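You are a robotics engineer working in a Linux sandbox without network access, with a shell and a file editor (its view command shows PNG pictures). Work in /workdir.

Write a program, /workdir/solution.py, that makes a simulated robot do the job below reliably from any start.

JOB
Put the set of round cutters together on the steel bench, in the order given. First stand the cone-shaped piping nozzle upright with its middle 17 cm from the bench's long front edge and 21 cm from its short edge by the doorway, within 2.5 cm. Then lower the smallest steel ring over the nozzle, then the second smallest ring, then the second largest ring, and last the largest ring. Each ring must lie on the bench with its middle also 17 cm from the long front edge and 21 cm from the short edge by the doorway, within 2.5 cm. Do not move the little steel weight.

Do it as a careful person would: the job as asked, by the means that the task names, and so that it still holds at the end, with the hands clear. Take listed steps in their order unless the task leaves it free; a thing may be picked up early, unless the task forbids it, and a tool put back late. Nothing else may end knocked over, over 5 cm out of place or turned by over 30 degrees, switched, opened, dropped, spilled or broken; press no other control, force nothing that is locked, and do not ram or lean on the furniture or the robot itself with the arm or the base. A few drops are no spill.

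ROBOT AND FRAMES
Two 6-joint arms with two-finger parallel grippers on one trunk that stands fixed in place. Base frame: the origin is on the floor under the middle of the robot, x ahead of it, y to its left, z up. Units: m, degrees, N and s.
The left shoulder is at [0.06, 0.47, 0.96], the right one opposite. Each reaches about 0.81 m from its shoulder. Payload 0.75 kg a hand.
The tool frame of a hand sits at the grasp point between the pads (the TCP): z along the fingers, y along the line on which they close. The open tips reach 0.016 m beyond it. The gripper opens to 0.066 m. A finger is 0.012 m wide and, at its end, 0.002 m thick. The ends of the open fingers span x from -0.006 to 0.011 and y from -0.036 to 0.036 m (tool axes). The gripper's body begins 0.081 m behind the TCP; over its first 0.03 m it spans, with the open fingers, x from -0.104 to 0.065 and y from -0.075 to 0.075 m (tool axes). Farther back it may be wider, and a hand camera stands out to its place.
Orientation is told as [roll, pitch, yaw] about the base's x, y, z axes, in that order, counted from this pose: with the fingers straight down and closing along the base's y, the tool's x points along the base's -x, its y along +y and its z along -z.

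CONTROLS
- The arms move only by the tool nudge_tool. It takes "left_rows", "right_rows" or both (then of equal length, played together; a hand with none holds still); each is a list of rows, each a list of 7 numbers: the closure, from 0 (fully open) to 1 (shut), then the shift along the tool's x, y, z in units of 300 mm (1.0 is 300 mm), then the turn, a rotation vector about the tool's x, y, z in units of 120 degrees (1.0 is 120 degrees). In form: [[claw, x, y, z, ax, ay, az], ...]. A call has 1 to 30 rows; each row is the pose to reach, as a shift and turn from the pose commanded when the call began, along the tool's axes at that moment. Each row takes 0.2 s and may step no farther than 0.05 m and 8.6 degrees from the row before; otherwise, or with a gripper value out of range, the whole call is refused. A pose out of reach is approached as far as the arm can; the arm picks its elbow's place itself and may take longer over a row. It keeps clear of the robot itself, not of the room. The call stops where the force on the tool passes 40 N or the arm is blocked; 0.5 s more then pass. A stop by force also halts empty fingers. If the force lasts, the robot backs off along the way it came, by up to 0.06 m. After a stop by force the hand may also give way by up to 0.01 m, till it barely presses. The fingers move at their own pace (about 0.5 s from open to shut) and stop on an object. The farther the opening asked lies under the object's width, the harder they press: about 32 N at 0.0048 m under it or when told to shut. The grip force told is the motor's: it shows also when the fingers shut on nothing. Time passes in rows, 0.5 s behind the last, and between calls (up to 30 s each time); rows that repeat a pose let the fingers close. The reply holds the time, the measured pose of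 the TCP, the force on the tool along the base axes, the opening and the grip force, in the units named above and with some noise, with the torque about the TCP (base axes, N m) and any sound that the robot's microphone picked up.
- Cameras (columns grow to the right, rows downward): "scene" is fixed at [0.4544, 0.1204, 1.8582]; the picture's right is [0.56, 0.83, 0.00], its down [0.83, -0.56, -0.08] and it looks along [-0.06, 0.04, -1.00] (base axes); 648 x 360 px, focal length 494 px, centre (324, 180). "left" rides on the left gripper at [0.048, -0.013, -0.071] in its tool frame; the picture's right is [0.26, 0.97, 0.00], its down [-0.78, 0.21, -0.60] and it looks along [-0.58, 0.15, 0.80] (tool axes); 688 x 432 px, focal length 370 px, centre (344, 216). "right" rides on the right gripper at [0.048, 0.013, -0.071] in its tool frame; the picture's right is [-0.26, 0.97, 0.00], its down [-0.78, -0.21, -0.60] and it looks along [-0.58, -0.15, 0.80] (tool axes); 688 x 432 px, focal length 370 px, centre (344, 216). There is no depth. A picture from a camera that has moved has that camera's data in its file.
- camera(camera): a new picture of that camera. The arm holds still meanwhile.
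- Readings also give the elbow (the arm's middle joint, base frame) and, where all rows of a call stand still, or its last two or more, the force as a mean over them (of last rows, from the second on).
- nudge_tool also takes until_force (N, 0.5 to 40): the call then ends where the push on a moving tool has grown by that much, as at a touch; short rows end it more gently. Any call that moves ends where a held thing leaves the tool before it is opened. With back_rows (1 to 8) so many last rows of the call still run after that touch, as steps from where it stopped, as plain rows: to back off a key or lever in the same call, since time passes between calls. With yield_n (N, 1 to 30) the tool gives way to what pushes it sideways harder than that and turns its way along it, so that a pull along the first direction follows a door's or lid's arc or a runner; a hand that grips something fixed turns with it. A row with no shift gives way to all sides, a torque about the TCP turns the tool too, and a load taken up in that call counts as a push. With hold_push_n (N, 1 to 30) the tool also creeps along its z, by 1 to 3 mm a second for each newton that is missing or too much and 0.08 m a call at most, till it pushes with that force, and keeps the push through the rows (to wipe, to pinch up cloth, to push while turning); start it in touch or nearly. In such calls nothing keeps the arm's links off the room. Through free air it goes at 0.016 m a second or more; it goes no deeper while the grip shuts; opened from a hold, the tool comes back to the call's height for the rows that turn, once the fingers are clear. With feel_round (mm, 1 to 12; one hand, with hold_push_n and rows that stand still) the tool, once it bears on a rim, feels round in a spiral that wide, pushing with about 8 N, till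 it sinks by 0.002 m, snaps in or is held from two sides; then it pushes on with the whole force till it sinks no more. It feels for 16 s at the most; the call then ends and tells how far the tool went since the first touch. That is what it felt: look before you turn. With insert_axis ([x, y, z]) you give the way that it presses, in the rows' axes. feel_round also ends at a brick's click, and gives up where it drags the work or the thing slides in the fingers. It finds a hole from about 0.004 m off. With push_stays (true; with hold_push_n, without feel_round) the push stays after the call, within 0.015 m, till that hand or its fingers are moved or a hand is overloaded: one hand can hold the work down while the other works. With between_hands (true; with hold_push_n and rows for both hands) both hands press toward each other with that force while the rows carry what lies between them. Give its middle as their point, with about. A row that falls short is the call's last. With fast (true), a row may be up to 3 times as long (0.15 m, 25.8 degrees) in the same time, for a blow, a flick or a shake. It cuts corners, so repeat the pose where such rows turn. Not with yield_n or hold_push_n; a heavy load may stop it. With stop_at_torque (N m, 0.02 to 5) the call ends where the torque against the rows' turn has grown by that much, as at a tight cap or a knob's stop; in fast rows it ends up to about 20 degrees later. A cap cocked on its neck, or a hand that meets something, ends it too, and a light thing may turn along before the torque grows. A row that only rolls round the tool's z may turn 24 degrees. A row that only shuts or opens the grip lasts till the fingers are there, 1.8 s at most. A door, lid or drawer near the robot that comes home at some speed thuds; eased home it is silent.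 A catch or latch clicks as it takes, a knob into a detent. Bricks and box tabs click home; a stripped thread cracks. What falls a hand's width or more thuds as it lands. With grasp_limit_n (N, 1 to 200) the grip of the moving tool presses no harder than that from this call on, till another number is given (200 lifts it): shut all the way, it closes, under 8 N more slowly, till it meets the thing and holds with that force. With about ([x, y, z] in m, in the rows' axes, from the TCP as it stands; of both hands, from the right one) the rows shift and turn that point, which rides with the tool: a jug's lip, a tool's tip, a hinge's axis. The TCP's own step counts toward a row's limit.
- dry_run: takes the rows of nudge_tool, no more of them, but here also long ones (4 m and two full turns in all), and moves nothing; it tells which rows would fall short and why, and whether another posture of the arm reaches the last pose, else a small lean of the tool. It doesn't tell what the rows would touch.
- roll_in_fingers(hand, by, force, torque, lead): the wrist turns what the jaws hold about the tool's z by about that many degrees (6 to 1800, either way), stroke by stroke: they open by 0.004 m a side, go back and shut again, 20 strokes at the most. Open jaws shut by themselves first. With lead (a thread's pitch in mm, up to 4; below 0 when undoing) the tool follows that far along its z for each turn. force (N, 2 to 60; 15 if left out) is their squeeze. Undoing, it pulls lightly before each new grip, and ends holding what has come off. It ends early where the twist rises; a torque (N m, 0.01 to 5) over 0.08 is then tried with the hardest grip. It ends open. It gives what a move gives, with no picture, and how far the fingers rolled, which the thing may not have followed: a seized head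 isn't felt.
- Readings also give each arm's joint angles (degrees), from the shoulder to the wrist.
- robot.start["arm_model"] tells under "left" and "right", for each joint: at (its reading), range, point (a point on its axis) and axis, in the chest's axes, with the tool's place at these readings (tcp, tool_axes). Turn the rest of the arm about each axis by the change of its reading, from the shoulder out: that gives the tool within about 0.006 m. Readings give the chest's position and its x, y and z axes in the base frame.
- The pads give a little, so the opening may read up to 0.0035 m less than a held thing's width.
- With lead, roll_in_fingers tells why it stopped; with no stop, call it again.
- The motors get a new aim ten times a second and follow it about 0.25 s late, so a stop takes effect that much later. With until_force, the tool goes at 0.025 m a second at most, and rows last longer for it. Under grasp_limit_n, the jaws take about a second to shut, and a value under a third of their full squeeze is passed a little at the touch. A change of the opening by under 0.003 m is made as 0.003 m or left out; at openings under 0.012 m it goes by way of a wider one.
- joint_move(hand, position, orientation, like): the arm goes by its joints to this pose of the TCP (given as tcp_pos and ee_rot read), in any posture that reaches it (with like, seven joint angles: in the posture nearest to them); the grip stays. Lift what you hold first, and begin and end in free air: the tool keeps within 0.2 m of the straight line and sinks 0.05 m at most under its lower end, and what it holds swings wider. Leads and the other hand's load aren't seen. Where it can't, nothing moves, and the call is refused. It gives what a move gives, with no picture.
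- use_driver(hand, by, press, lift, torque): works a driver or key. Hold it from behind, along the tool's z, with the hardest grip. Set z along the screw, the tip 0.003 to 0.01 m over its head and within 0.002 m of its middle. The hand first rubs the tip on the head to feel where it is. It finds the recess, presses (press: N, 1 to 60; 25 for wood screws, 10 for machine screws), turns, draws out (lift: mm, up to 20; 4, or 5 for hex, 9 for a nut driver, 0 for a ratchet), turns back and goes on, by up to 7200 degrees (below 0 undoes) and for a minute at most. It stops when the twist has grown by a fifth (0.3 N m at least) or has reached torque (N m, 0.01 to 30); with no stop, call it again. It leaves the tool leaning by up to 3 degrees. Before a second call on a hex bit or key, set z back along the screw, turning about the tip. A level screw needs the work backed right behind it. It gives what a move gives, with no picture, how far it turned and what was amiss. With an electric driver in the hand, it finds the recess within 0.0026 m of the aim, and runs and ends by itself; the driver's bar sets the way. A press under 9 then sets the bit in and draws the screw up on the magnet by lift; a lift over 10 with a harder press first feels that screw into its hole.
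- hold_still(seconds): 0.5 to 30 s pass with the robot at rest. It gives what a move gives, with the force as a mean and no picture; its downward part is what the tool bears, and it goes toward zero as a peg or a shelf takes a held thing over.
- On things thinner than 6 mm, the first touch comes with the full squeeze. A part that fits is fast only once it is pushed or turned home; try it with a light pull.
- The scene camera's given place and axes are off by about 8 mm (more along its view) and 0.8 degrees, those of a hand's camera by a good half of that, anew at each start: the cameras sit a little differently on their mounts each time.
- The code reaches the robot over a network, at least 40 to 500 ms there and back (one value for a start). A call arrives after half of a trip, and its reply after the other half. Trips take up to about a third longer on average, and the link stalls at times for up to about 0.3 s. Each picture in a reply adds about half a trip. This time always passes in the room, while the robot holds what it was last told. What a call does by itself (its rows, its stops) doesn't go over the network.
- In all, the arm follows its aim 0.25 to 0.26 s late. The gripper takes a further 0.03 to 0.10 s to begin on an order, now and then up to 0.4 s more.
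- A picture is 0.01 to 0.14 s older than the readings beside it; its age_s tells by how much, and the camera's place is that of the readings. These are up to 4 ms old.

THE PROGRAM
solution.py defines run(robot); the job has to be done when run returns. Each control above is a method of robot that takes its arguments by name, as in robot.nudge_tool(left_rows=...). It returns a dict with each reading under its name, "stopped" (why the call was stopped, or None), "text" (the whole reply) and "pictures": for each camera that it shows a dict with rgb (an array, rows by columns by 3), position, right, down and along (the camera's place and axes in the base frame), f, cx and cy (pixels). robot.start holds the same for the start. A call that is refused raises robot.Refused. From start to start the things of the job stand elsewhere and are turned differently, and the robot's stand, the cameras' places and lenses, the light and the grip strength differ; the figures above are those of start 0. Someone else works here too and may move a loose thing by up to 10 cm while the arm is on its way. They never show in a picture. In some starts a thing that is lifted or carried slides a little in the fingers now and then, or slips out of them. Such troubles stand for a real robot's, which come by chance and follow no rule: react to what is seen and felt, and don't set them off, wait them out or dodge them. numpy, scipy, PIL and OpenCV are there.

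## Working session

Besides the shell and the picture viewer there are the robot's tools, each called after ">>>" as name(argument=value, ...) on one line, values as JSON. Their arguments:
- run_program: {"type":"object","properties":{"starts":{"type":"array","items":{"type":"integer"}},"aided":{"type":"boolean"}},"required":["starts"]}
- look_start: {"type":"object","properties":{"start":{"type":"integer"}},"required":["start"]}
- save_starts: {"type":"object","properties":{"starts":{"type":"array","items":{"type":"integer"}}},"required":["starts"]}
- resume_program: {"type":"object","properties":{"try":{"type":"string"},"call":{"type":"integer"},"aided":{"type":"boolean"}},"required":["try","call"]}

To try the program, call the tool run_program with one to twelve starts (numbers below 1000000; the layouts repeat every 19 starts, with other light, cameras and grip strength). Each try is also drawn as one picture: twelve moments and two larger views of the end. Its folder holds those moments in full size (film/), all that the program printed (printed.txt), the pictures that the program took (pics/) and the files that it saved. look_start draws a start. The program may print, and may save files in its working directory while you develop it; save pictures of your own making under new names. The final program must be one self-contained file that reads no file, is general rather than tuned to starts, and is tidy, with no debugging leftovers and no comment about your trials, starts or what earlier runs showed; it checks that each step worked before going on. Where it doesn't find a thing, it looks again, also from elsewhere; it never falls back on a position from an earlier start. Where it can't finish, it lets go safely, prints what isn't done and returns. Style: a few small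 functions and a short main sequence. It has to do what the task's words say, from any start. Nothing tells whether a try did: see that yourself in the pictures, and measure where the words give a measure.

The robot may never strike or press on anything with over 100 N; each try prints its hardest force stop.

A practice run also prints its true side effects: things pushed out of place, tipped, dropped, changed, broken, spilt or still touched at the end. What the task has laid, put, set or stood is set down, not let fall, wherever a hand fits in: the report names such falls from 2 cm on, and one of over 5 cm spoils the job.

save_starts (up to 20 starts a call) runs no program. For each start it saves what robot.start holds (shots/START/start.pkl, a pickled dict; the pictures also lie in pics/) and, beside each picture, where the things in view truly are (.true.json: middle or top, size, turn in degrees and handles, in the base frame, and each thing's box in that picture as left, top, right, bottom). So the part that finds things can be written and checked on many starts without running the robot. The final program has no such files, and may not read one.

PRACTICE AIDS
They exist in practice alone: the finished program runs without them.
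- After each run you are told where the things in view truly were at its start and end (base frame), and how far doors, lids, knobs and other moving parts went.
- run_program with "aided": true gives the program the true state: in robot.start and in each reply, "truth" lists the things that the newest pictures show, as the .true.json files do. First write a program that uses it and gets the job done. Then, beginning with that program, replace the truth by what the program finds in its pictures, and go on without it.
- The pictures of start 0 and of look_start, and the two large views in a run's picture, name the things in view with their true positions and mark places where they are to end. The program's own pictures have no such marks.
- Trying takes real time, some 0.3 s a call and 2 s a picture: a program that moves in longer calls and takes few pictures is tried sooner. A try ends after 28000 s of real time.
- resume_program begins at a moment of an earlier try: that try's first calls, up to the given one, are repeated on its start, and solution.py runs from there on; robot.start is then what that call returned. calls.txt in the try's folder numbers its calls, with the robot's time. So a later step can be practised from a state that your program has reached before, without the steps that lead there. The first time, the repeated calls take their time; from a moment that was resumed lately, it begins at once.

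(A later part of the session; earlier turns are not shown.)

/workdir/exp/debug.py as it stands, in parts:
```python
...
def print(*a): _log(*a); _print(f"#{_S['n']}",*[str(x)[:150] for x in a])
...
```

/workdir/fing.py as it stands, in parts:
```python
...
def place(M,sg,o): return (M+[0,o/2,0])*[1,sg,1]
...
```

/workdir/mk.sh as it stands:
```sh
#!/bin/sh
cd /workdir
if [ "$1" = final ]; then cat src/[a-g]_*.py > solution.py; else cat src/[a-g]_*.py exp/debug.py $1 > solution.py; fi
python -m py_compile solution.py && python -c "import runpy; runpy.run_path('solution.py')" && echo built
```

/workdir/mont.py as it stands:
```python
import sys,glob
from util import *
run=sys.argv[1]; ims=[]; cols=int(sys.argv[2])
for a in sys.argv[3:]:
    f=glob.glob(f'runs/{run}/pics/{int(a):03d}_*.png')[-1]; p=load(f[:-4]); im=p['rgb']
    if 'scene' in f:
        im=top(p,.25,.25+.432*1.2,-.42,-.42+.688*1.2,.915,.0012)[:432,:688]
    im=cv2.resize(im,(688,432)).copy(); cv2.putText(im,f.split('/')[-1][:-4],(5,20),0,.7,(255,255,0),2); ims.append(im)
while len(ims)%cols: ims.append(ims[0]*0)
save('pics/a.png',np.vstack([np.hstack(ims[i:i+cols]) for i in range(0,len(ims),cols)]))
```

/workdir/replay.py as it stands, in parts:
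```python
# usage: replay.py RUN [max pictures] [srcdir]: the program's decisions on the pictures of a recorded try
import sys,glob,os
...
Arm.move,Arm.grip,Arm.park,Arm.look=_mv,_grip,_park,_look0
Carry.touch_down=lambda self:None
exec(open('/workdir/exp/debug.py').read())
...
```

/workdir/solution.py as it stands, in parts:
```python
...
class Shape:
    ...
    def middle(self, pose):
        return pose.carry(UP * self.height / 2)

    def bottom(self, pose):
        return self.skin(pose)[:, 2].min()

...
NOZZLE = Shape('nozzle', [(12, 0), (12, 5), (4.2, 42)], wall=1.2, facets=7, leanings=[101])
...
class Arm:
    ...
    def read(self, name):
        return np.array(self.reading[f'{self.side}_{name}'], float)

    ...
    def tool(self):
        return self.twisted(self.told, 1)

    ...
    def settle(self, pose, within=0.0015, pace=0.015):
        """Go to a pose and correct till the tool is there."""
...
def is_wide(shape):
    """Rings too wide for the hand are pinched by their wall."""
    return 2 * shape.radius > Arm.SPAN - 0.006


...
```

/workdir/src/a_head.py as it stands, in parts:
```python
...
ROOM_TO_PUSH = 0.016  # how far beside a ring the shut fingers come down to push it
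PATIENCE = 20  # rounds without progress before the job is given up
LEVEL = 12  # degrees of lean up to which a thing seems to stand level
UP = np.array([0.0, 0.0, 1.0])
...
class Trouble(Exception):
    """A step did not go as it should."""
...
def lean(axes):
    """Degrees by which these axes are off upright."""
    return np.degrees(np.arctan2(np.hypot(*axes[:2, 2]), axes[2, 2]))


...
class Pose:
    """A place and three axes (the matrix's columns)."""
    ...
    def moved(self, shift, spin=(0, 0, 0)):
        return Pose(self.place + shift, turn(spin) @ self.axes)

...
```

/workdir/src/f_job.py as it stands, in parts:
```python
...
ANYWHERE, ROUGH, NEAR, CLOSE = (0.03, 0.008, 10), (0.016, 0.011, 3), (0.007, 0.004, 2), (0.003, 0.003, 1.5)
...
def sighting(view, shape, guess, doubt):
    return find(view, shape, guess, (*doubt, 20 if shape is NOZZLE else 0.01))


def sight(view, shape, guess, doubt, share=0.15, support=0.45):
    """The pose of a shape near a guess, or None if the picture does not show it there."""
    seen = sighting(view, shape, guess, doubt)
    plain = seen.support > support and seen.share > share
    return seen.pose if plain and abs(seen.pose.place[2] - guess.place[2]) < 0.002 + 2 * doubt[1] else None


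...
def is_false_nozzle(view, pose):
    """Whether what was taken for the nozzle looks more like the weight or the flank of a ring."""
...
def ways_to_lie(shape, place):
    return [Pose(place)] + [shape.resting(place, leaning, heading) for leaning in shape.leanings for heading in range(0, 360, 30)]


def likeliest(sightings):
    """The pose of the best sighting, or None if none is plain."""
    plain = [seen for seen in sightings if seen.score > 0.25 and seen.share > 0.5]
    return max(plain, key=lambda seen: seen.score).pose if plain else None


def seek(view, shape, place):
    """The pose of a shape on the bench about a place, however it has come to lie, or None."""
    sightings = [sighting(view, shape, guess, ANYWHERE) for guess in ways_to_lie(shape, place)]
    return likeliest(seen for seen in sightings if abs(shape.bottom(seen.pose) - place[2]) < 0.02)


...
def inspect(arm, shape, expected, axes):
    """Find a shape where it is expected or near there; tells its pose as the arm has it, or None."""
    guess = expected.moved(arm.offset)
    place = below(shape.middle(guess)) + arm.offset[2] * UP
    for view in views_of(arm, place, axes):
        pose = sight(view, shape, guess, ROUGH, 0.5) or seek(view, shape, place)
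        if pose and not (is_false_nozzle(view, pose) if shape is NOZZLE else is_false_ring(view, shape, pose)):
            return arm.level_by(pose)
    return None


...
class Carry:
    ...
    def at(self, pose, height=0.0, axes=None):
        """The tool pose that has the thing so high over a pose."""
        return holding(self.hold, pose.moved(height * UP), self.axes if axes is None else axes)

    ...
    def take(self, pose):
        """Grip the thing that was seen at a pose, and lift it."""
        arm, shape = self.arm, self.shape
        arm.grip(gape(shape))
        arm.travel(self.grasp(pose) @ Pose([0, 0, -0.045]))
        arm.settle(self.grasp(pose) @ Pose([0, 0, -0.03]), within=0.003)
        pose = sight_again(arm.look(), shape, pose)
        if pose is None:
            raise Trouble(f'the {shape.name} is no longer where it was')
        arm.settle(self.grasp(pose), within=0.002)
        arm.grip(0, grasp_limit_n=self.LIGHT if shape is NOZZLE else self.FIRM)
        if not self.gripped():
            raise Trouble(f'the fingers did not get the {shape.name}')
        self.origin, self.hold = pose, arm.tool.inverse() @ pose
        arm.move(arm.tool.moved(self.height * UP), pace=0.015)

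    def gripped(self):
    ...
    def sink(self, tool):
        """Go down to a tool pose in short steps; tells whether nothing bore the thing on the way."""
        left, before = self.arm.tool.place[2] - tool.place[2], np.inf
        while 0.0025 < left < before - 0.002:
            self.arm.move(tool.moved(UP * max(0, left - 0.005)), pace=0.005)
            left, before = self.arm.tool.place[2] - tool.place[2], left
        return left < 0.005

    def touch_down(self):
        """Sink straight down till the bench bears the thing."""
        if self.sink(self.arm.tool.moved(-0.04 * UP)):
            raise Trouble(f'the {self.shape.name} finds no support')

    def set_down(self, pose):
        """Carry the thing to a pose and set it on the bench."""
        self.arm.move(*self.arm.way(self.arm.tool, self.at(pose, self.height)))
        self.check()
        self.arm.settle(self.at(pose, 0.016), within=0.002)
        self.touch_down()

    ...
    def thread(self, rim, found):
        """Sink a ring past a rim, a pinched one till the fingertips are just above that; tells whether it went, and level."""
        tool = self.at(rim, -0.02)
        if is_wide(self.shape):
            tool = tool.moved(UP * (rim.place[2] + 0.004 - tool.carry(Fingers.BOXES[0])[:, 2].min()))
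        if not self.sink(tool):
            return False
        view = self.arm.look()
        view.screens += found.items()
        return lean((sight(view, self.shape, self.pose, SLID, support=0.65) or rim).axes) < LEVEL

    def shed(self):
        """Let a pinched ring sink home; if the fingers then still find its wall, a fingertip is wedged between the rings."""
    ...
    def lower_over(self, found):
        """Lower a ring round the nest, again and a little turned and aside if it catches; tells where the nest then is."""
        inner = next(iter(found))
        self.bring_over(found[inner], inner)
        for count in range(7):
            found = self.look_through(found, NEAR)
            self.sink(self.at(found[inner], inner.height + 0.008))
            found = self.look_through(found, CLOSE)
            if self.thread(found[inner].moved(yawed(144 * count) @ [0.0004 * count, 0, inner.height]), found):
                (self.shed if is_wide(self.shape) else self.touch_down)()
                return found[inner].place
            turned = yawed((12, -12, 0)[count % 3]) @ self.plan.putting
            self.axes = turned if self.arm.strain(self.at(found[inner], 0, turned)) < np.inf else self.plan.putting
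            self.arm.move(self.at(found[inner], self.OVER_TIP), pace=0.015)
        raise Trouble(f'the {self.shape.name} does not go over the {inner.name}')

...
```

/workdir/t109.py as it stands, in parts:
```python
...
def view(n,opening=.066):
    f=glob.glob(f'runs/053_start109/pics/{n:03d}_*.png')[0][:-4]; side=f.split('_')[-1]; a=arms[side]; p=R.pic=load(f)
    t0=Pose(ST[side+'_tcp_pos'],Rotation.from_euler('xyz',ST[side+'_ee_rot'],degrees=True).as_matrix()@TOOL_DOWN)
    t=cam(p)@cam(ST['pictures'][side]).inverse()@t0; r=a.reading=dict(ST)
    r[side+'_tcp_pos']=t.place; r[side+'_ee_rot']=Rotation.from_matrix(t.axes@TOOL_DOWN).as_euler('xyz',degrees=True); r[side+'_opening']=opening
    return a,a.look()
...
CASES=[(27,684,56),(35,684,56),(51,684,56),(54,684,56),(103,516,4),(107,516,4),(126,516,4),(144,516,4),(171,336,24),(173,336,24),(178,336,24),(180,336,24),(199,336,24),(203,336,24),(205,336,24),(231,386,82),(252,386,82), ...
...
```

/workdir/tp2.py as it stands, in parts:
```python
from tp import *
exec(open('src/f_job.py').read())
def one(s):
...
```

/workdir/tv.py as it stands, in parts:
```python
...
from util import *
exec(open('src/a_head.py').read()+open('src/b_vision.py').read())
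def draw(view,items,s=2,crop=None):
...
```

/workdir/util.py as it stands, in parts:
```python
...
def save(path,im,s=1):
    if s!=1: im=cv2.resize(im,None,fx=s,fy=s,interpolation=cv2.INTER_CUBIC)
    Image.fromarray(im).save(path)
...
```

```bash
cd /workdir; export OMP_NUM_THREADS=1 OPENBLAS_NUM_THREADS=1; python3 - <<'E'
def sub(f,a,b):
    s=open(f).read(); assert s.count(a)==1,(f,a,s.count(a)); open(f,'w').write(s.replace(a,b))
F='src/f_job.py'
sub('src/a_head.py','PATIENCE = 20','PATIENCE = 30')
sub(F,'''def likeliest(sightings):
    """The pose of the best sighting, or None if none is plain."""
    plain = [seen for seen in sightings if seen.score > 0.25 and seen.share > 0.5]''','''def likeliest(sightings):
    """The pose of the best sighting, or None if none is plain."""
    plain = [seen for seen in sightings if seen.score > 0.25 and seen.share > 0.5]''')
sub(F,'''def seek(view, shape, place):
    """The pose of a shape on the bench about a place, however it has come to lie, or None."""
    sightings = [sighting(view, shape, guess, ANYWHERE) for guess in ways_to_lie(shape, place)]
    return likeliest(seen for seen in sightings if abs(shape.bottom(seen.pose) - place[2]) < 0.02)
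''','''def seek(view, shape, guess, place):
    """The pose of a shape near a guess, unless it shows more plainly lying some other way about a place; or None."""
    pose = sight(view, shape, guess, ROUGH, 0.5)
    score = sighting(view, shape, guess, ROUGH).score if pose else 0
    rivals = [sighting(view, shape, way, ANYWHERE) for way in ways_to_lie(shape, place)] if score < 0.3 else []
    return likeliest(seen for seen in rivals
                     if seen.score > score + 0.08 and abs(shape.bottom(seen.pose) - place[2]) < 0.02) or pose
''')
sub(F,'pose = sight(view, shape, guess, ROUGH, 0.5) or seek(view, shape, place)','pose = seek(view, shape, guess, place)')
sub(F,'''    def touch_down(self):
        """Sink straight down till the bench bears the thing."""
        if self.sink(self.arm.tool.moved(-0.04 * UP)):
            raise Trouble(f'the {self.shape.name} finds no support')
''','''    def touch_down(self, level):
        """Sink straight down till the bench bears the thing; a halt well above its level may be just the joints sticking."""
        for _ in range(4):
            if self.sink(self.arm.tool.moved(-0.04 * UP)):
                raise Trouble(f'the {self.shape.name} finds no support')
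            if self.shape.bottom(self.pose) < level + 0.007:
                return
''')
sub(F,'''        self.arm.settle(self.at(pose, 0.016), within=0.002)
        self.touch_down()''','''        self.arm.settle(self.at(pose, 0.016), within=0.002)
        self.touch_down(self.shape.bottom(pose))''')
sub(F,'''                (self.shed if is_wide(self.shape) else self.touch_down)()
''','''                if is_wide(self.shape):
                    self.shed()
                else:
                    self.touch_down(found[inner].place[2])
''')
sub(F,'''pace=0.015)
            self.touch_down()''','''pace=0.015)
            self.touch_down(self.shape.bottom(pose))''')
sub('replay.py','Carry.touch_down=lambda self:None','Carry.touch_down=lambda self,level:None')
E
grep -n "seek(\|touch_down" src/*.py; ./mk.sh final; diff old/final_053.py solution.py
cat > tq2.py <<'E'
from t109 import *
for n,x,y in CASES[int(sys.argv[1])::4]:
    a,v=view(n); place=np.array([x,y,900])/1000; p=seek(v,NOZZLE,Pose(place),place)
    print(n,p and (NOZZLE.middle(p)*1000,round(lean(p.axes)),is_false_nozzle(v,p)),flush=True)
E
python3 tq2.py 0 > t0.out & python3 tq2.py 1; wait; cat t0.out
```

```text
src/f_job.py:62:def seek(view, shape, guess, place):
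src/f_job.py:94:        pose = seek(view, shape, guess, place)
src/f_job.py:199:    def touch_down(self, level):
src/f_job.py:212:        self.touch_down(self.shape.bottom(pose))
src/f_job.py:261:                    self.touch_down(found[inner].place[2])
src/f_job.py:274:            self.touch_down(self.shape.bottom(pose))
built
15c15
< PATIENCE = 20  # rounds without progress before the job is given up
---
> PATIENCE = 30  # rounds without progress before the job is given up
992,995c992,998
< def seek(view, shape, place):
<     """The pose of a shape on the bench about a place, however it has come to lie, or None."""
<     sightings = [sighting(view, shape, guess, ANYWHERE) for guess in ways_to_lie(shape, place)]
<     return likeliest(seen for seen in sightings if abs(shape.bottom(seen.pose) - place[2]) < 0.02)
---
> def seek(view, shape, guess, place):
>     """The pose of a shape near a guess, unless it shows more plainly lying some other way about a place; or None."""
>     pose = sight(view, shape, guess, ROUGH, 0.5)
>     score = sighting(view, shape, guess, ROUGH).score if pose else 0
>     rivals = [sighting(view, shape, way, ANYWHERE) for way in ways_to_lie(shape, place)] if score < 0.3 else []
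>     return likeliest(seen for seen in rivals
>                      if seen.score > score + 0.08 and abs(shape.bottom(seen.pose) - place[2]) < 0.02) or pose
1021c1024
<         pose = sight(view, shape, guess, ROUGH, 0.5) or seek(view, shape, place)
---
>         pose = seek(view, shape, guess, place)
1126,1129c1129,1135
<     def touch_down(self):
<         """Sink straight down till the bench bears the thing."""
<         if self.sink(self.arm.tool.moved(-0.04 * UP)):
<             raise Trouble(f'the {self.shape.name} finds no support')
---
>     def touch_down(self, level):
>         """Sink straight down till the bench bears the thing; a halt well above its level may be just the joints sticking."""
>         for _ in range(4):
>             if self.sink(self.arm.tool.moved(-0.04 * UP)):
>                 raise Trouble(f'the {self.shape.name} finds no support')
>             if self.shape.bottom(self.pose) < level + 0.007:
>                 return
1136c1142
<         self.touch_down()
---
>         self.touch_down(self.shape.bottom(pose))
1182c1188,1191
<                 (self.shed if is_wide(self.shape) else self.touch_down)()
---
>                 if is_wide(self.shape):
>                     self.shed()
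>                 else:
>                     self.touch_down(found[inner].place[2])
1195c1204
<             self.touch_down()
---
>             self.touch_down(self.shape.bottom(pose))
35 (array([683.,  62., 907.]), 102, False)
107 (array([545.,   8., 910.]), 97, False)
173 (array([384.,  23., 921.]), 101, False)
203 (array([350.,  29., 912.]), 103, False)
267 (array([389.,  90., 911.]), 101, False)
282 (array([389.,  90., 912.]), 100, False)
296 (array([394.,  91., 905.]), 100, False)
27 (array([705.,  54., 900.]), 105, False)
103 (array([533.,  13., 909.]), 98, False)
171 (array([384.,  38., 917.]), 101, False)
199 (array([382.,  44., 917.]), 100, False)
252 (array([388.,  90., 911.]), 100, False)
280 (array([389.,  89., 911.]), 101, False)
292 None
```

```bash
cd /workdir; ./mk.sh final; cp solution.py old/final_057.py; rm -rf old/src15; cp -r src old/src15; grep -c "" solution.py; grep -n "truth\|pickle\|open(" solution.py
```

```text
built
1386
```

>>> run_program(starts=[109,119,120,121,122,123,124,125,126,127,128,129], aided=false)

```text
start 109: the program ran to its end; ended at 830 s after 359 calls; force stops 0; side effects: none; picture: runs/057_start109/film.png
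truly, at the start (base frame, m): star piping nozzle middle [0.693, 0.102, 0.921], turned 112.0 degrees; pastry ring middle [0.662, -0.124, 0.915], turned -73.0 degrees; pastry ring middle [0.437, -0.015, 0.915], turned -164.0 degrees; pastry ring middle [0.42, -0.11, 0.915], turned -90.0 degrees; pastry ring middle [0.33, -0.067, 0.915], turned 5.0 degrees; bench scraper middle [0.481, -0.216, 0.911], turned -100.0 degrees; dome bonbon mould middle [0.49, -0.42, 0.912], turned -180.0 degrees; mixing bowl middle [0.69, -0.27, 0.938], turned -180.0 degrees
truly, at the end (base frame, m): star piping nozzle middle [0.513, -0.022, 0.921], turned 60.0 degrees; pastry ring middle [0.511, -0.017, 0.915], turned 7.0 degrees; pastry ring middle [0.511, -0.016, 0.915], turned -163.0 degrees; pastry ring middle [0.509, -0.015, 0.915], turned -125.0 degrees; pastry ring middle [0.509, -0.016, 0.915], turned -6.0 degrees; dome bonbon mould middle [0.49, -0.42, 0.912], turned -180.0 degrees; bench scraper middle [0.481, -0.216, 0.911], turned -100.0 degrees; rubber spatula middle [0.557, -0.569, 0.906], turned -176.0 degrees
Trouble: the right arm fell short
Trouble: the 64 mm ring does not go over the 54 mm ring
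Trouble: the right arm stopped in row 5 (right hand): the held thing left the tool; the commanded pose is now the measured one
Done.

start 119: the program ran to its end; ended at 1207 s after 235 calls; force stops 0; side effects: none; picture: runs/057_start119/film.png
truly, at the start (base frame, m): star piping nozzle middle [0.685, 0.11, 0.921], turned 120.0 degrees; pastry ring middle [0.636, -0.023, 0.915], turned 1.0 degrees; pastry ring middle [0.484, -0.066, 0.915], turned 164.0 degrees; pastry ring middle [0.528, -0.146, 0.915], turned -45.0 degrees; pastry ring middle [0.44, -0.15, 0.915], turned -45.0 degrees
truly, at the end (base frame, m): star piping nozzle middle [0.565, -0.02, 0.921], turned 128.0 degrees; pastry ring middle [0.636, -0.023, 0.915], turned 1.0 degrees; pastry ring middle [0.484, -0.066, 0.915], turned 164.0 degrees; pastry ring middle [0.528, -0.146, 0.915], turned -45.0 degrees; pastry ring middle [0.44, -0.15, 0.915], turned -45.0 degrees
Trouble: the nozzle is no longer where it was
Trouble: the nozzle is not where it seemed to be
Trouble: the nozzle is not where it seemed to be
Trouble: the nozzle is not where it seemed to be
Trouble: the nozzle is not where it seemed to be
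Trouble: the nozzle is not where it seemed to be
Trouble: the nozzle is out of reach
Trouble: the nozzle is not where it seemed to be
Trouble: the nozzle is not where it seemed to be
Trouble: the nozzle is not where it seemed to be
Trouble: the nozzle is not where it seemed to be
Trouble: the nozzle is not where it seemed to be
Trouble: the nozzle is not where it seemed to be
Trouble: the nozzle is not where it seemed to be
Trouble: the nozzle is out of reach
Trouble: the nozzle is not where it seemed to be
Trouble: the nozzle is not where it seemed to be
Trouble: the nozzle is not where it seemed to be
Trouble: the nozzle is not where it seemed to be
Trouble: the nozzle is not where it seemed to be
Trouble: the nozzle is not where it seemed to be
Trouble: the nozzle is not where it seemed to be
Trouble: the nozzle is not where it seemed to be
Trouble: the nozzle is not where it seemed to be
Trouble: the nozzle is not where it seemed to be
Trouble: the nozzle is not where it seemed to be
Trouble: the nozzle is not where it seemed to be
Trouble: the nozzle is not where it seemed to be
Trouble: the nozzle is not where it seemed to be
Not done. Not seen in place: nozzle, 44 mm ring, 54 mm ring, 64 mm ring, 74 mm ring.

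start 120: the program ran to its end; ended at 579 s after 227 calls; force stops 0; side effects: none; picture: runs/057_start120/film.png
truly, at the start (base frame, m): star piping nozzle middle [0.594, 0.023, 0.921], turned -39.0 degrees; pastry ring middle [0.522, -0.103, 0.915], turned 144.0 degrees; pastry ring middle [0.434, -0.031, 0.915], turned 10.0 degrees; pastry ring middle [0.42, -0.124, 0.915], turned -90.0 degrees; pastry ring middle [0.355, -0.064, 0.915], turned -90.0 degrees; bench scraper middle [0.481, -0.23, 0.911], turned -100.0 degrees; dome bonbon mould middle [0.49, -0.434, 0.912], turned -180.0 degrees
truly, at the end (base frame, m): star piping nozzle middle [0.508, -0.014, 0.921], turned -127.0 degrees; main bench top [1.07, -0.25, 0.9], turned -90.0 degrees; pastry ring middle [0.512, -0.01, 0.915], turned 146.0 degrees; pastry ring middle [0.512, -0.011, 0.915], turned 13.0 degrees; pastry ring middle [0.511, -0.012, 0.915], turned -127.0 degrees; pastry ring middle [0.51, -0.012, 0.915], turned -104.0 degrees; dome bonbon mould middle [0.49, -0.434, 0.912], turned -180.0 degrees; bench scraper middle [0.481, -0.23, 0.911], turned -100.0 degrees; rubber spatula middle [0.557, -0.583, 0.906], turned -176.0 degrees
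Trouble: the cameras differ on the place of the nozzle; looking again
Done.

start 121: the program ran to its end; ended at 406 s after 178 calls; force stops 0; side effects: none; picture: runs/057_start121/film.png
truly, at the start (base frame, m): star piping nozzle middle [0.586, 0.319, 0.921], turned 99.0 degrees; pastry ring middle [0.513, 0.107, 0.915], turned 97.0 degrees; pastry ring middle [0.354, 0.099, 0.915], turned -45.0 degrees; pastry ring middle [0.438, 0.014, 0.915], turned -45.0 degrees; pastry ring middle [0.35, 0.011, 0.915], turned -45.0 degrees; bench scraper middle [0.556, -0.018, 0.911], turned -55.0 degrees; test weight middle [0.622, 0.297, 0.913], turned -45.0 degrees
truly, at the end (base frame, m): star piping nozzle middle [0.441, 0.134, 0.921], turned 97.0 degrees; pastry ring middle [0.443, 0.131, 0.915], turned 97.0 degrees; pastry ring middle [0.442, 0.131, 0.915], turned -37.0 degrees; pastry ring middle [0.44, 0.131, 0.915], turned -37.0 degrees; pastry ring middle [0.439, 0.131, 0.915], turned -32.0 degrees
Trouble: the nozzle is not where it seemed to be
Done.

start 122: the program ran to its end; ended at 432 s after 203 calls; force stops 0; side effects: none; picture: runs/057_start122/film.png
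truly, at the start (base frame, m): star piping nozzle middle [0.459, 0.291, 0.921], turned 55.0 degrees; pastry ring middle [0.582, 0.24, 0.915], turned -3.0 degrees; pastry ring middle [0.344, 0.18, 0.915], turned -45.0 degrees; pastry ring middle [0.429, 0.095, 0.915], turned -45.0 degrees; pastry ring middle [0.34, 0.091, 0.915], turned -45.0 degrees; bench scraper middle [0.546, 0.063, 0.911], turned -55.0 degrees
truly, at the end (base frame, m): star piping nozzle middle [0.483, 0.169, 0.921], turned 56.0 degrees; pastry ring middle [0.485, 0.168, 0.915], turned 26.0 degrees; pastry ring middle [0.484, 0.169, 0.915], turned -55.0 degrees; pastry ring middle [0.482, 0.17, 0.915], turned -19.0 degrees; pastry ring middle [0.482, 0.169, 0.915], turned -53.0 degrees; test weight middle [0.612, 0.378, 0.913], turned -45.0 degrees
Done.

start 123: the program ran to its end; ended at 480 s after 203 calls; force stops 0; side effects: none; picture: runs/057_start123/film.png
truly, at the start (base frame, m): star piping nozzle middle [0.535, -0.154, 0.921], turned 167.0 degrees; main bench top [0.97, -0.45, 0.9], turned -90.0 degrees; pastry ring middle [0.594, -0.215, 0.915], turned 175.0 degrees; pastry ring middle [0.339, -0.135, 0.915], turned 174.0 degrees; pastry ring middle [0.32, -0.237, 0.915], turned -90.0 degrees; pastry ring middle [0.231, -0.17, 0.915], turned -84.0 degrees; bench scraper middle [0.381, -0.343, 0.911], turned -100.0 degrees; dome bonbon mould middle [0.39, -0.547, 0.912], turned 180.0 degrees; mixing bowl middle [0.59, -0.397, 0.938], turned 180.0 degrees
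truly, at the end (base frame, m): star piping nozzle middle [0.406, -0.215, 0.921], turned 168.0 degrees; main bench top [0.97, -0.45, 0.9], turned -90.0 degrees; pastry ring middle [0.405, -0.213, 0.915], turned -169.0 degrees; pastry ring middle [0.406, -0.214, 0.915], turned 165.0 degrees; pastry ring middle [0.406, -0.213, 0.915], turned -82.0 degrees; pastry ring middle [0.407, -0.213, 0.915], turned -82.0 degrees; bench scraper middle [0.381, -0.343, 0.911], turned -100.0 degrees; dome bonbon mould middle [0.39, -0.547, 0.912], turned 180.0 degrees; rubber spatula middle [0.457, -0.696, 0.906], turned -176.0 degrees; mixing bowl middle [0.59, -0.397, 0.938], turned 180.0 degrees
Done.

start 124: the program ran to its end; ended at 409 s after 186 calls; force stops 0; side effects: none; picture: runs/057_start124/film.png
truly, at the start (base frame, m): star piping nozzle middle [0.588, 0.328, 0.921], turned -178.0 degrees; pastry ring middle [0.61, 0.091, 0.915], turned 56.0 degrees; pastry ring middle [0.482, 0.077, 0.915], turned 51.0 degrees; pastry ring middle [0.53, -0.007, 0.915], turned -45.0 degrees; pastry ring middle [0.442, -0.011, 0.915], turned -45.0 degrees; bench scraper middle [0.648, -0.039, 0.911], turned -55.0 degrees
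truly, at the end (base frame, m): star piping nozzle middle [0.516, 0.132, 0.921], turned 154.0 degrees; pastry ring middle [0.517, 0.13, 0.915], turned 55.0 degrees; pastry ring middle [0.517, 0.129, 0.915], turned 81.0 degrees; pastry ring middle [0.518, 0.129, 0.915], turned -24.0 degrees; pastry ring middle [0.517, 0.13, 0.915], turned -24.0 degrees
Done.

start 125: the program ran to its end; ended at 400 s after 171 calls; force stops 0; side effects: none; picture: runs/057_start125/film.png
truly, at the start (base frame, m): star piping nozzle middle [0.52, 0.252, 0.921], turned 101.0 degrees; pastry ring middle [0.652, 0.185, 0.915], turned -91.0 degrees; pastry ring middle [0.445, 0.106, 0.915], turned -128.0 degrees; pastry ring middle [0.502, 0.021, 0.915], turned -45.0 degrees; pastry ring middle [0.399, 0.0, 0.915], turned 142.0 degrees; bench scraper middle [0.62, -0.011, 0.911], turned -55.0 degrees; test weight middle [0.686, 0.304, 0.913], turned -45.0 degrees
truly, at the end (base frame, m): star piping nozzle middle [0.551, 0.097, 0.921], turned 90.0 degrees; pastry ring middle [0.555, 0.097, 0.915], turned -121.0 degrees; pastry ring middle [0.556, 0.098, 0.915], turned -135.0 degrees; pastry ring middle [0.557, 0.097, 0.915], turned 11.0 degrees; pastry ring middle [0.557, 0.096, 0.915], turned 158.0 degrees
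Done.

start 126: the program ran to its end; ended at 484 s after 184 calls; force stops 0; side effects: none; picture: runs/057_start126/film.png
truly, at the start (base frame, m): star piping nozzle middle [0.525, 0.229, 0.921], turned -152.0 degrees; main bench top [1.039, 0.403, 0.9], turned -45.0 degrees; pastry ring middle [0.607, 0.177, 0.915], turned -43.0 degrees; pastry ring middle [0.409, 0.146, 0.915], turned 66.0 degrees; pastry ring middle [0.489, 0.035, 0.915], turned -45.0 degrees; pastry ring middle [0.4, 0.031, 0.915], turned -45.0 degrees; bench scraper middle [0.607, 0.003, 0.911], turned -55.0 degrees
truly, at the end (base frame, m): star piping nozzle middle [0.477, 0.163, 0.921], turned -153.0 degrees; main bench top [1.039, 0.403, 0.9], turned -45.0 degrees; pastry ring middle [0.479, 0.162, 0.915], turned -25.0 degrees; pastry ring middle [0.48, 0.161, 0.915], turned 45.0 degrees; pastry ring middle [0.479, 0.16, 0.915], turned -27.0 degrees; pastry ring middle [0.478, 0.16, 0.915], turned -23.0 degrees
Trouble: the cameras differ on the place of the nozzle; looking again
Done.

start 127: the program ran to its end; ended at 354 s after 168 calls; force stops 0; side effects: none; picture: runs/057_start127/film.png
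truly, at the start (base frame, m): star piping nozzle middle [0.468, -0.152, 0.921], turned -109.0 degrees; main bench top [0.97, -0.5, 0.9], turned -90.0 degrees; pastry ring middle [0.483, -0.268, 0.915], turned -27.0 degrees; pastry ring middle [0.338, -0.189, 0.915], turned -106.0 degrees; pastry ring middle [0.32, -0.291, 0.915], turned -90.0 degrees; pastry ring middle [0.255, -0.231, 0.915], turned -90.0 degrees; bench scraper middle [0.381, -0.397, 0.911], turned -100.0 degrees; dome bonbon mould middle [0.39, -0.601, 0.912], turned 180.0 degrees; mixing bowl middle [0.59, -0.451, 0.938], turned 180.0 degrees
truly, at the end (base frame, m): star piping nozzle middle [0.403, -0.267, 0.921], turned -110.0 degrees; pastry ring middle [0.404, -0.266, 0.915], turned 11.0 degrees; pastry ring middle [0.403, -0.266, 0.915], turned -111.0 degrees; pastry ring middle [0.402, -0.265, 0.915], turned -77.0 degrees; pastry ring middle [0.403, -0.265, 0.915], turned -91.0 degrees; bench scraper middle [0.381, -0.397, 0.911], turned -100.0 degrees; dome bonbon mould middle [0.39, -0.601, 0.912], turned 180.0 degrees; mixing bowl middle [0.59, -0.451, 0.938], turned 180.0 degrees; rubber spatula middle [0.457, -0.75, 0.906], turned -176.0 degrees
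Done.

start 128: the program ran to its end; ended at 660 s after 300 calls; force stops 0; side effects: none; picture: runs/057_start128/film.png
truly, at the start (base frame, m): star piping nozzle middle [0.693, 0.102, 0.921], turned 112.0 degrees; pastry ring middle [0.662, -0.124, 0.915], turned -73.0 degrees; pastry ring middle [0.437, -0.015, 0.915], turned -164.0 degrees; pastry ring middle [0.42, -0.11, 0.915], turned -90.0 degrees; pastry ring middle [0.33, -0.067, 0.915], turned 5.0 degrees; bench scraper middle [0.481, -0.216, 0.911], turned -100.0 degrees; dome bonbon mould middle [0.49, -0.42, 0.912], turned 180.0 degrees
truly, at the end (base frame, m): star piping nozzle middle [0.512, -0.021, 0.921], turned 166.0 degrees; pastry ring middle [0.512, -0.022, 0.915], turned -45.0 degrees; pastry ring middle [0.511, -0.021, 0.915], turned -171.0 degrees; pastry ring middle [0.51, -0.021, 0.915], turned -98.0 degrees; pastry ring middle [0.51, -0.021, 0.915], turned -7.0 degrees; dome bonbon mould middle [0.49, -0.42, 0.912], turned 180.0 degrees; bench scraper middle [0.481, -0.216, 0.911], turned -100.0 degrees; rubber spatula middle [0.557, -0.569, 0.906], turned -176.0 degrees
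Trouble: the left arm stopped in row 5 (left hand): the held thing left the tool; the commanded pose is now the measured one
Done.

start 129: the program ran to its end; ended at 442 s after 197 calls; force stops 0; side effects: none; picture: runs/057_start129/film.png
truly, at the start (base frame, m): star piping nozzle middle [0.407, 0.465, 0.921], turned -124.0 degrees; pastry ring middle [0.586, 0.428, 0.915], turned -63.0 degrees; pastry ring middle [0.464, 0.17, 0.915], turned 0.0 degrees; pastry ring middle [0.584, 0.17, 0.915], turned 0.0 degrees; pastry ring middle [0.524, 0.105, 0.915], turned 0.0 degrees; test weight middle [0.514, 0.5, 0.913], turned 0.0 degrees
truly, at the end (base frame, m): star piping nozzle middle [0.474, 0.254, 0.921], turned -123.0 degrees; pastry ring middle [0.473, 0.254, 0.915], turned -57.0 degrees; pastry ring middle [0.472, 0.255, 0.915], turned -49.0 degrees; pastry ring middle [0.472, 0.254, 0.915], turned 54.0 degrees; pastry ring middle [0.472, 0.256, 0.915], turned 18.0 degrees; test weight middle [0.514, 0.5, 0.913], turned 0.0 degrees
Trouble: the left arm stopped in row 6 (left hand): the held thing left the tool; the commanded pose is now the measured one
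Done.
```

```bash
cd /workdir; cat <<E | python3 meas.py
109 0.513 -0.022 0.511 -0.017 0.511 -0.016 0.509 -0.015 0.509 -0.016
119 0.565 -0.02
120 0.508 -0.014 0.512 -0.01 0.512 -0.011 0.511 -0.012 0.51 -0.012
121 0.441 0.134 0.443 0.131 0.442 0.131 0.44 0.131 0.439 0.131
122 0.483 0.169 0.485 0.168 0.484 0.169 0.482 0.17 0.482 0.169
123 0.406 -0.215 0.405 -0.213 0.406 -0.214 0.406 -0.213 0.407 -0.213
124 0.516 0.132 0.517 0.13 0.517 0.129 0.518 0.129 0.517 0.13
125 0.551 0.097 0.555 0.097 0.556 0.098 0.557 0.097 0.557 0.096
126 0.477 0.163 0.479 0.162 0.48 0.161 0.479 0.16 0.478 0.16
127 0.403 -0.267 0.404 -0.266 0.403 -0.266 0.402 -0.265 0.403 -0.265
128 0.512 -0.021 0.512 -0.022 0.511 -0.021 0.51 -0.021 0.51 -0.021
129 0.474 0.254 0.473 0.254 0.472 0.255 0.472 0.254 0.472 0.256
E
ls runs/057_start119/pics/*.png | sed 's/.*\///;s/.png//' | head -60 | tr '\n' ' '
```

```text
109 goal [ 0.51 -0.02] mm off [4 3 4 5 4]
119 goal [ 0.587 -0.078] mm off [62]
120 goal [ 0.51 -0.02] mm off [ 6 10  9  8  8]
121 goal [0.446 0.134] mm off [5 4 5 7 7]
122 goal [0.481 0.169] mm off [2 4 3 1 1]
123 goal [ 0.41 -0.22] mm off [6 9 7 8 8]
124 goal [0.517 0.134] mm off [2 4 5 5 4]
125 goal [0.552 0.099] mm off [2 4 4 6 6]
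126 goal [0.481 0.169] mm off [ 7  7  8  9 10]
127 goal [ 0.41 -0.27] mm off [8 7 8 9 9]
128 goal [ 0.51 -0.02] mm off [2 3 1 1 1]
129 goal [0.47 0.26] mm off [7 7 5 6 4]
000_left 000_right 000_scene 003_scene 006_left 011_left 017_left 032_scene 035_right 040_right 047_right 060_scene 061_scene 064_right 069_right 075_scene 078_right 081_right 084_scene 087_right 089_right 092_scene 095_left 097_left 100_scene 103_right 106_right 108_right 111_scene 113_right 116_right 118_scene 119_scene 121_left 124_left 126_scene 128_left 132_right 134_right 137_scene 139_right 142_right 144_scene 146_left 148_left 152_right 154_right 156_scene 158_right 160_right 163_right 165_right 167_scene 169_right 171_scene 173_left 177_right 179_right 181_scene 182_scene 
```

View /workdir/runs/057_start119/film.png

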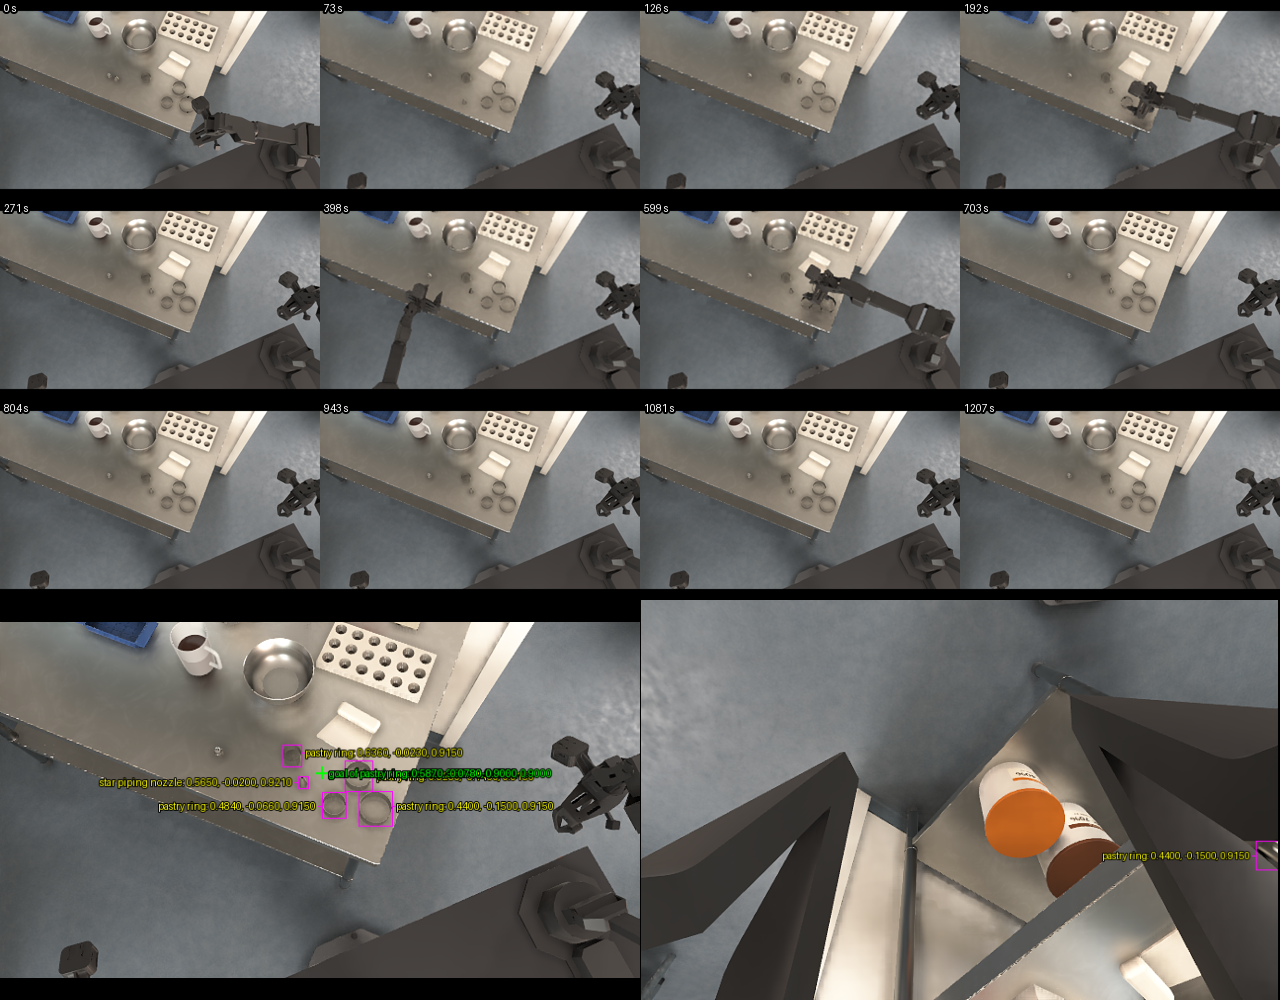

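>>> save_starts(starts=[119])

```text
shots/119: start.pkl, pics/000_scene.true.json, pics/000_right.true.json, pics/000_left.true.json
```

```bash
cd /workdir; export OMP_NUM_THREADS=1 OPENBLAS_NUM_THREADS=1; (timeout 400 python3 replay.py 057_start119 >/dev/null 2>rep.err &) ; python3 mont.py 057_start119 4 64 69 78 81 87 89 95 97 103 106 108 113 116 121 124 128; python3 -c "
from PIL import Image
im=Image.open('pics/a.png'); im.resize((im.width*2//3,im.height*2//3)).save('pics/a.png')"; sleep 100; grep -v '^ #' runs/rep_057_start119/log.txt | cut -c1-190
```

```text
  [ 003_scene ]
SURVEY goal [594.3 -82.4] nest off [0. 0.] {'54': [494, -72], '64': [540, -152], '74': [450, -156], '44': [648, -26]} [[696, 106], [728, 134]] new [] t 19 call 1
PLAN nozzle l +55/0 s8.3 ASIDE
    [696. 106. 900.] [536.  26.] offset [0. 0. 0.] twist [0. 0. 0.]
  [ 006_left ]
   pic0 nozzle sup 0.69 share 1.00 d [-10.2  -5.2   4.2] [  1.7  -0.2 -21.3] lean 2 seek
   pic0 nozzle sup 0.69 share 1.00 d [-10.2  -5.2   4.2] [  1.7  -0.2 -21.3] lean 2 seek
   pic0 nozzle sup 0.70 share 1.00 d [ 0.1  0.  -0. ] [ 0.1 -0.2 -0.1] lean 2 is_false_nozzle
   pic0 weight sup 0.43 share 1.00 d [ 0.4  0.  -0.5] [-0.6  0.4 -0. ] lean 1 is_false_nozzle
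   pic0 44 mm ring sup 0.48 share 1.00 d [62.9  3.4 40.6] [-0.4  0.6  0. ] lean 1 is_false_nozzle
   pic0 54 mm ring sup 0.38 share 0.80 d [-1.6 50.  37.5] [-1.4  3.3 -0. ] lean 4 is_false_nozzle
   pic0 64 mm ring sup 0.40 share 1.00 d [17.3 21.7 39.4] [-3.5  1.   0. ] lean 4 is_false_nozzle
   pic0 74 mm ring sup 0.41 share 0.87 d [ 0.7 39.7 41.1] [0.3 0.9 0. ] lean 1 is_false_nozzle
  [ 011_left ]
   pic1 nozzle sup 0.72 share 1.00 d [-1.8  1.4 -1.1] [-0.2  0.1 -0.4] lean 0 <lambda>
   pic1 nozzle sup 0.70 share 1.00 d [ 5.7  1.1 -3.7] [-0.1  0.2 -0.5] lean 0 <lambda>
   pic1 nozzle sup 0.72 share 1.00 d [-1.8  1.4 -1.1] [-0.2  0.1 -0.4] lean 0 sight_again
  [ 017_left ]
   pic2 nozzle sup 0.76 share 0.87 d [-1.3 -0.3  0.8] [-0.7 -0.4 -0.6] lean 2 check
   pic2 nozzle sup 0.76 share 0.87 d [-1.4 -0.3  0.8] [-0.8 -0.1 -0.6] lean 2 check
  [ 032_scene ]
SURVEY goal [594.3 -82.4] nest off [0. 0.] {'54': [494, -72], '64': [540, -152], '74': [450, -156], '44': [648, -26]} [[538, 24], [728, 134]] new [[536, 24]] t 33 call 2
PLAN nozzle r +40/0 s2.8
    [538.  24. 900.] [594.3 -82.4] offset [-10.9  -7.2   3.4] twist [0. 0. 0.]
  [ 035_right ]
   pic3 nozzle sup 0.49 share 1.00 d [ 0.1  0.2 -0.2] [-0.4  0.4 -0. ] lean 4 is_false_nozzle
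   pic3 weight sup 0.18 share 1.00 d [ 1.4 -1.5 -0.3] [ 0.4  0.5 -0. ] lean 1 is_false_nozzle
   pic3 44 mm ring sup 0.27 share 0.59 d [-38.6  48.4   8.6] [-0.2  0.9  0. ] lean 1 is_false_nozzle
   pic3 54 mm ring sup 0.13 share 0.55 d [-28.6 -34.1 -23.9] [ 1.4 -0.1  0. ] lean 1 is_false_nozzle
   pic3 64 mm ring sup 0.18 share 0.53 d [-49.8 -28.5  -7.7] [ 0.6 -0.2  0. ] lean 1 is_false_nozzle
   pic3 74 mm ring sup 0.18 share 0.57 d [-38.7 -14.9 -19.6] [-0.2 -0.3  0. ] lean 0 is_false_nozzle
  [ 040_right ]
   pic4 nozzle sup 0.49 share 1.00 d [-5.5  0.5 -1.9] [-0.2  1.   1.9] lean 1 <lambda>
   pic4 nozzle sup 0.50 share 1.00 d [ 0.6  6.  -7.1] [-0.2  0.8  2. ] lean 1 <lambda>
   pic4 nozzle sup 0.49 share 1.00 d [-5.5  0.5 -1.9] [-0.2  1.   1.9] lean 1 sight_again
  [ 047_right ]
   pic5 nozzle sup 0.81 share 0.93 d [-1.4 -1.7 -2.6] [-1.6  2.1 -1.1] lean 1 check
   pic5 nozzle sup 0.81 share 0.93 d [-1.5 -1.7 -2.6] [-2.   2.7 -1.3] lean 2 check
  [ 060_scene ]
SURVEY goal [594.3 -82.4] nest off [13.7  2.4] {'54': [494, -72], '64': [538, -152], '74': [450, -156], '44': [648, -26]} [[728, 134]] new [] t 49 call 3
  [ 061_scene ]
SURVEY goal [594.3 -82.4] nest off [0. 0.] {'54': [494, -72], '64': [538, -152], '74': [450, -156], '44': [648, -26]} [[608, -80], [728, 134]] new [[606, -80]] t 55 call 4
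PLAN nozzle r +40/0 s3.7
    [608. -80. 900.] [594.3 -82.4] offset [-1.3  4.6  4.8] twist [-2.2 -3.2  0. ]
  [ 064_right ]
   pic6 nozzle sup 0.61 share 1.00 d [-5.6 -1.5  0.7] [ -1.7   1.4 -17.3] lean 2 seek
   pic6 nozzle sup 0.61 share 1.00 d [-5.6 -1.5  0.7] [ -1.7   1.4 -17.3] lean 2 seek
   pic6 nozzle sup 0.61 share 1.00 d [ 0.  -0.  -0.1] [-0.4  0.4 -0.1] lean 3 is_false_nozzle
   pic6 weight sup 0.44 share 1.00 d [ 2.4 10.6 14.9] [-0.4 -0.3  0. ] lean 0 is_false_nozzle
   pic6 44 mm ring sup 0.68 share 1.00 d [38.7 46.5  4.2] [-0.3  0.3  0. ] lean 0 is_false_nozzle
   pic6 54 mm ring sup 0.47 share 1.00 d [43.2 43.8  3.8] [-2.7  2.3 -0. ] lean 4 is_false_nozzle
   pic6 64 mm ring sup 0.34 share 0.81 d [ 4.6 36.2 13.5] [-2.4  5.6  0. ] lean 6 is_false_nozzle
   pic6 74 mm ring sup 0.34 share 0.78 d [11.9 46.7 10.7] [-3.   5.6 -0. ] lean 6 is_false_nozzle
  [ 069_right ]
   pic7 nozzle sup 0.31 share 1.00 d [-2.5  4.  -2.3] [-1.1  0.3  6.3] lean 1 <lambda>
   pic7 nozzle sup 0.30 share 1.00 d [-1.6  5.4 -1. ] [ -1.8   0.2 -33.8] lean 2 <lambda>
   pic7 nozzle sup 0.31 share 1.00 d [-2.5  4.  -2.3] [-1.1  0.3  6.3] lean 1 sight_again
Trouble: the nozzle is no longer where it was
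  [ 075_scene ]
SURVEY goal [594.3 -82.4] nest off [0. 0.] {'54': [494, -72], '64': [538, -152], '74': [450, -156], '44': [648, -26]} [[576, -26], [728, 134]] new [[574, -26]] t 64 call 5
PLAN nozzle r +40/0 s7.1
    [576. -26. 900.] [594.3 -82.4] offset [-4.9  5.1 13.7] twist [-1.9 -5.4  0. ]
  [ 078_right ]
   pic8 nozzle sup 0.47 share 1.00 d [-1.3 -0.8  1.1] [-0.4  0.3  1.3] lean 2 is_false_nozzle
   pic8 weight sup 0.24 share 1.00 d [ 6.9  8.5 13. ] [-1.7  1.2 -0. ] lean 2 is_false_nozzle
   pic8 44 mm ring sup 0.74 share 1.00 d [68.4 -7.3  5.2] [ 2.5 -2.2  0. ] lean 3 is_false_nozzle
   pic8 54 mm ring sup 0.52 share 1.00 d [66.2 -2.4  5.1] [ 1.8  2.7 -0. ] lean 3 is_false_nozzle
   pic8 64 mm ring sup 0.47 share 1.00 d [63.6  2.   5.6] [1.1 4.3 0. ] lean 4 is_false_nozzle
   pic8 74 mm ring sup 0.41 share 1.00 d [67.5  8.4  4.2] [ 0.8  4.3 -0. ] lean 4 is_false_nozzle
  [ 081_right ]
   pic9 nozzle sup 0.53 share 1.00 d [5.2 1.  3.3] [0.8 0.3 0. ] lean 1 <lambda>
   pic9 nozzle sup 0.51 share 1.00 d [6.7 1.7 2.3] [ 0.9  0.3 -0.9] lean 1 <lambda>
   pic9 nozzle sup 0.53 share 1.00 d [5.2 1.  3.3] [0.8 0.3 0. ] lean 1 sight_again
Trouble: REPLAY wanted right
  [ 084_scene ]
SURVEY goal [594.3 -82.4] nest off [0. 0.] {'54': [494, -72], '64': [540, -152], '74': [450, -156], '44': [648, -26]} [[576, -24], [728, 134]] new [[574, -26]] t 78 call 6
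PLAN nozzle r +45/0 s17.5
    [576. -24. 900.] [594.3 -82.4] offset [ 0.2  6.5 20.6] twist [-3. -7.  0.]
  [ 087_right ]
   pic10 nozzle sup 0.63 share 1.00 d [71.8 -7.7 -2.2] [ -9.8   2.8 -21.6] lean 10 seek
   pic10 nozzle sup 0.63 share 1.00 d [-1.5  0.5  0. ] [0.7 1.4 9.8] lean 10 is_false_nozzle
   pic10 weight sup 0.58 share 1.00 d [ 1.8 -4.2  3.7] [-0.6  1.7 -0. ] lean 2 is_false_nozzle
   pic10 44 mm ring sup 0.72 share 1.00 d [-1.3 -4.1  9.4] [ 2.2 -2.8  0. ] lean 4 is_false_nozzle
   pic10 54 mm ring sup 0.61 share 1.00 d [39.  28.5 -2.6] [ 1.7 -2.5 -0. ] lean 3 is_false_nozzle
   pic10 64 mm ring sup 0.42 share 1.00 d [-0.6  8.2  7.2] [-0.5  1.3 -0. ] lean 1 is_false_nozzle
   pic10 74 mm ring sup 0.39 share 1.00 d [17.4 -6.7  6.3] [-2.   1.4  0. ] lean 2 is_false_nozzle
  [ 089_right ]
   pic11 nozzle sup 0.66 share 1.00 d [ 60.8 -18.    8.8] [ -7.4  11.2 -20.6] lean 13 seek
   pic11 nozzle sup 0.63 share 1.00 d [106.3  25.6  18.3] [-3.3 -0.2 -1.4] lean 104 seek
   pic11 nozzle sup 0.66 share 1.00 d [ 0.  -0.2  0. ] [-0.5 -0.  -1.1] lean 14 is_false_nozzle
   pic11 weight sup 0.59 share 1.00 d [-2.4  2.4  2.9] [ 0.1  0.9 -0. ] lean 1 is_false_nozzle
   pic11 44 mm ring sup 0.69 share 1.00 d [8.2 5.4 5.2] [ 2.7 -3.9  0. ] lean 5 is_false_nozzle
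   pic11 54 mm ring sup 0.60 share 1.00 d [ 57.1  36.6 -12.1] [ 2.1 -3.7 -0. ] lean 4 is_false_nozzle
   pic11 64 mm ring sup 0.39 share 1.00 d [20.3  2.1  1.9] [-0.8  0.3  0. ] lean 1 is_false_nozzle
   pic11 74 mm ring sup 0.40 share 1.00 d [16.1 26.8 -0.1] [ 0.5  2.2 -0. ] lean 2 is_false_nozzle
Trouble: the nozzle is not where it seemed to be
  [ 092_scene ]
SURVEY goal [594.3 -82.4] nest off [0. 0.] {'54': [494, -72], '64': [540, -152], '74': [450, -156], '44': [648, -26]} [[576, -24], [728, 134]] new [[574, -26]] t 101 call 7
Trouble: the nozzle is out of reach
  [ skipped 095_left ]
  [ skipped 097_left ]
  [ 100_scene ]
```

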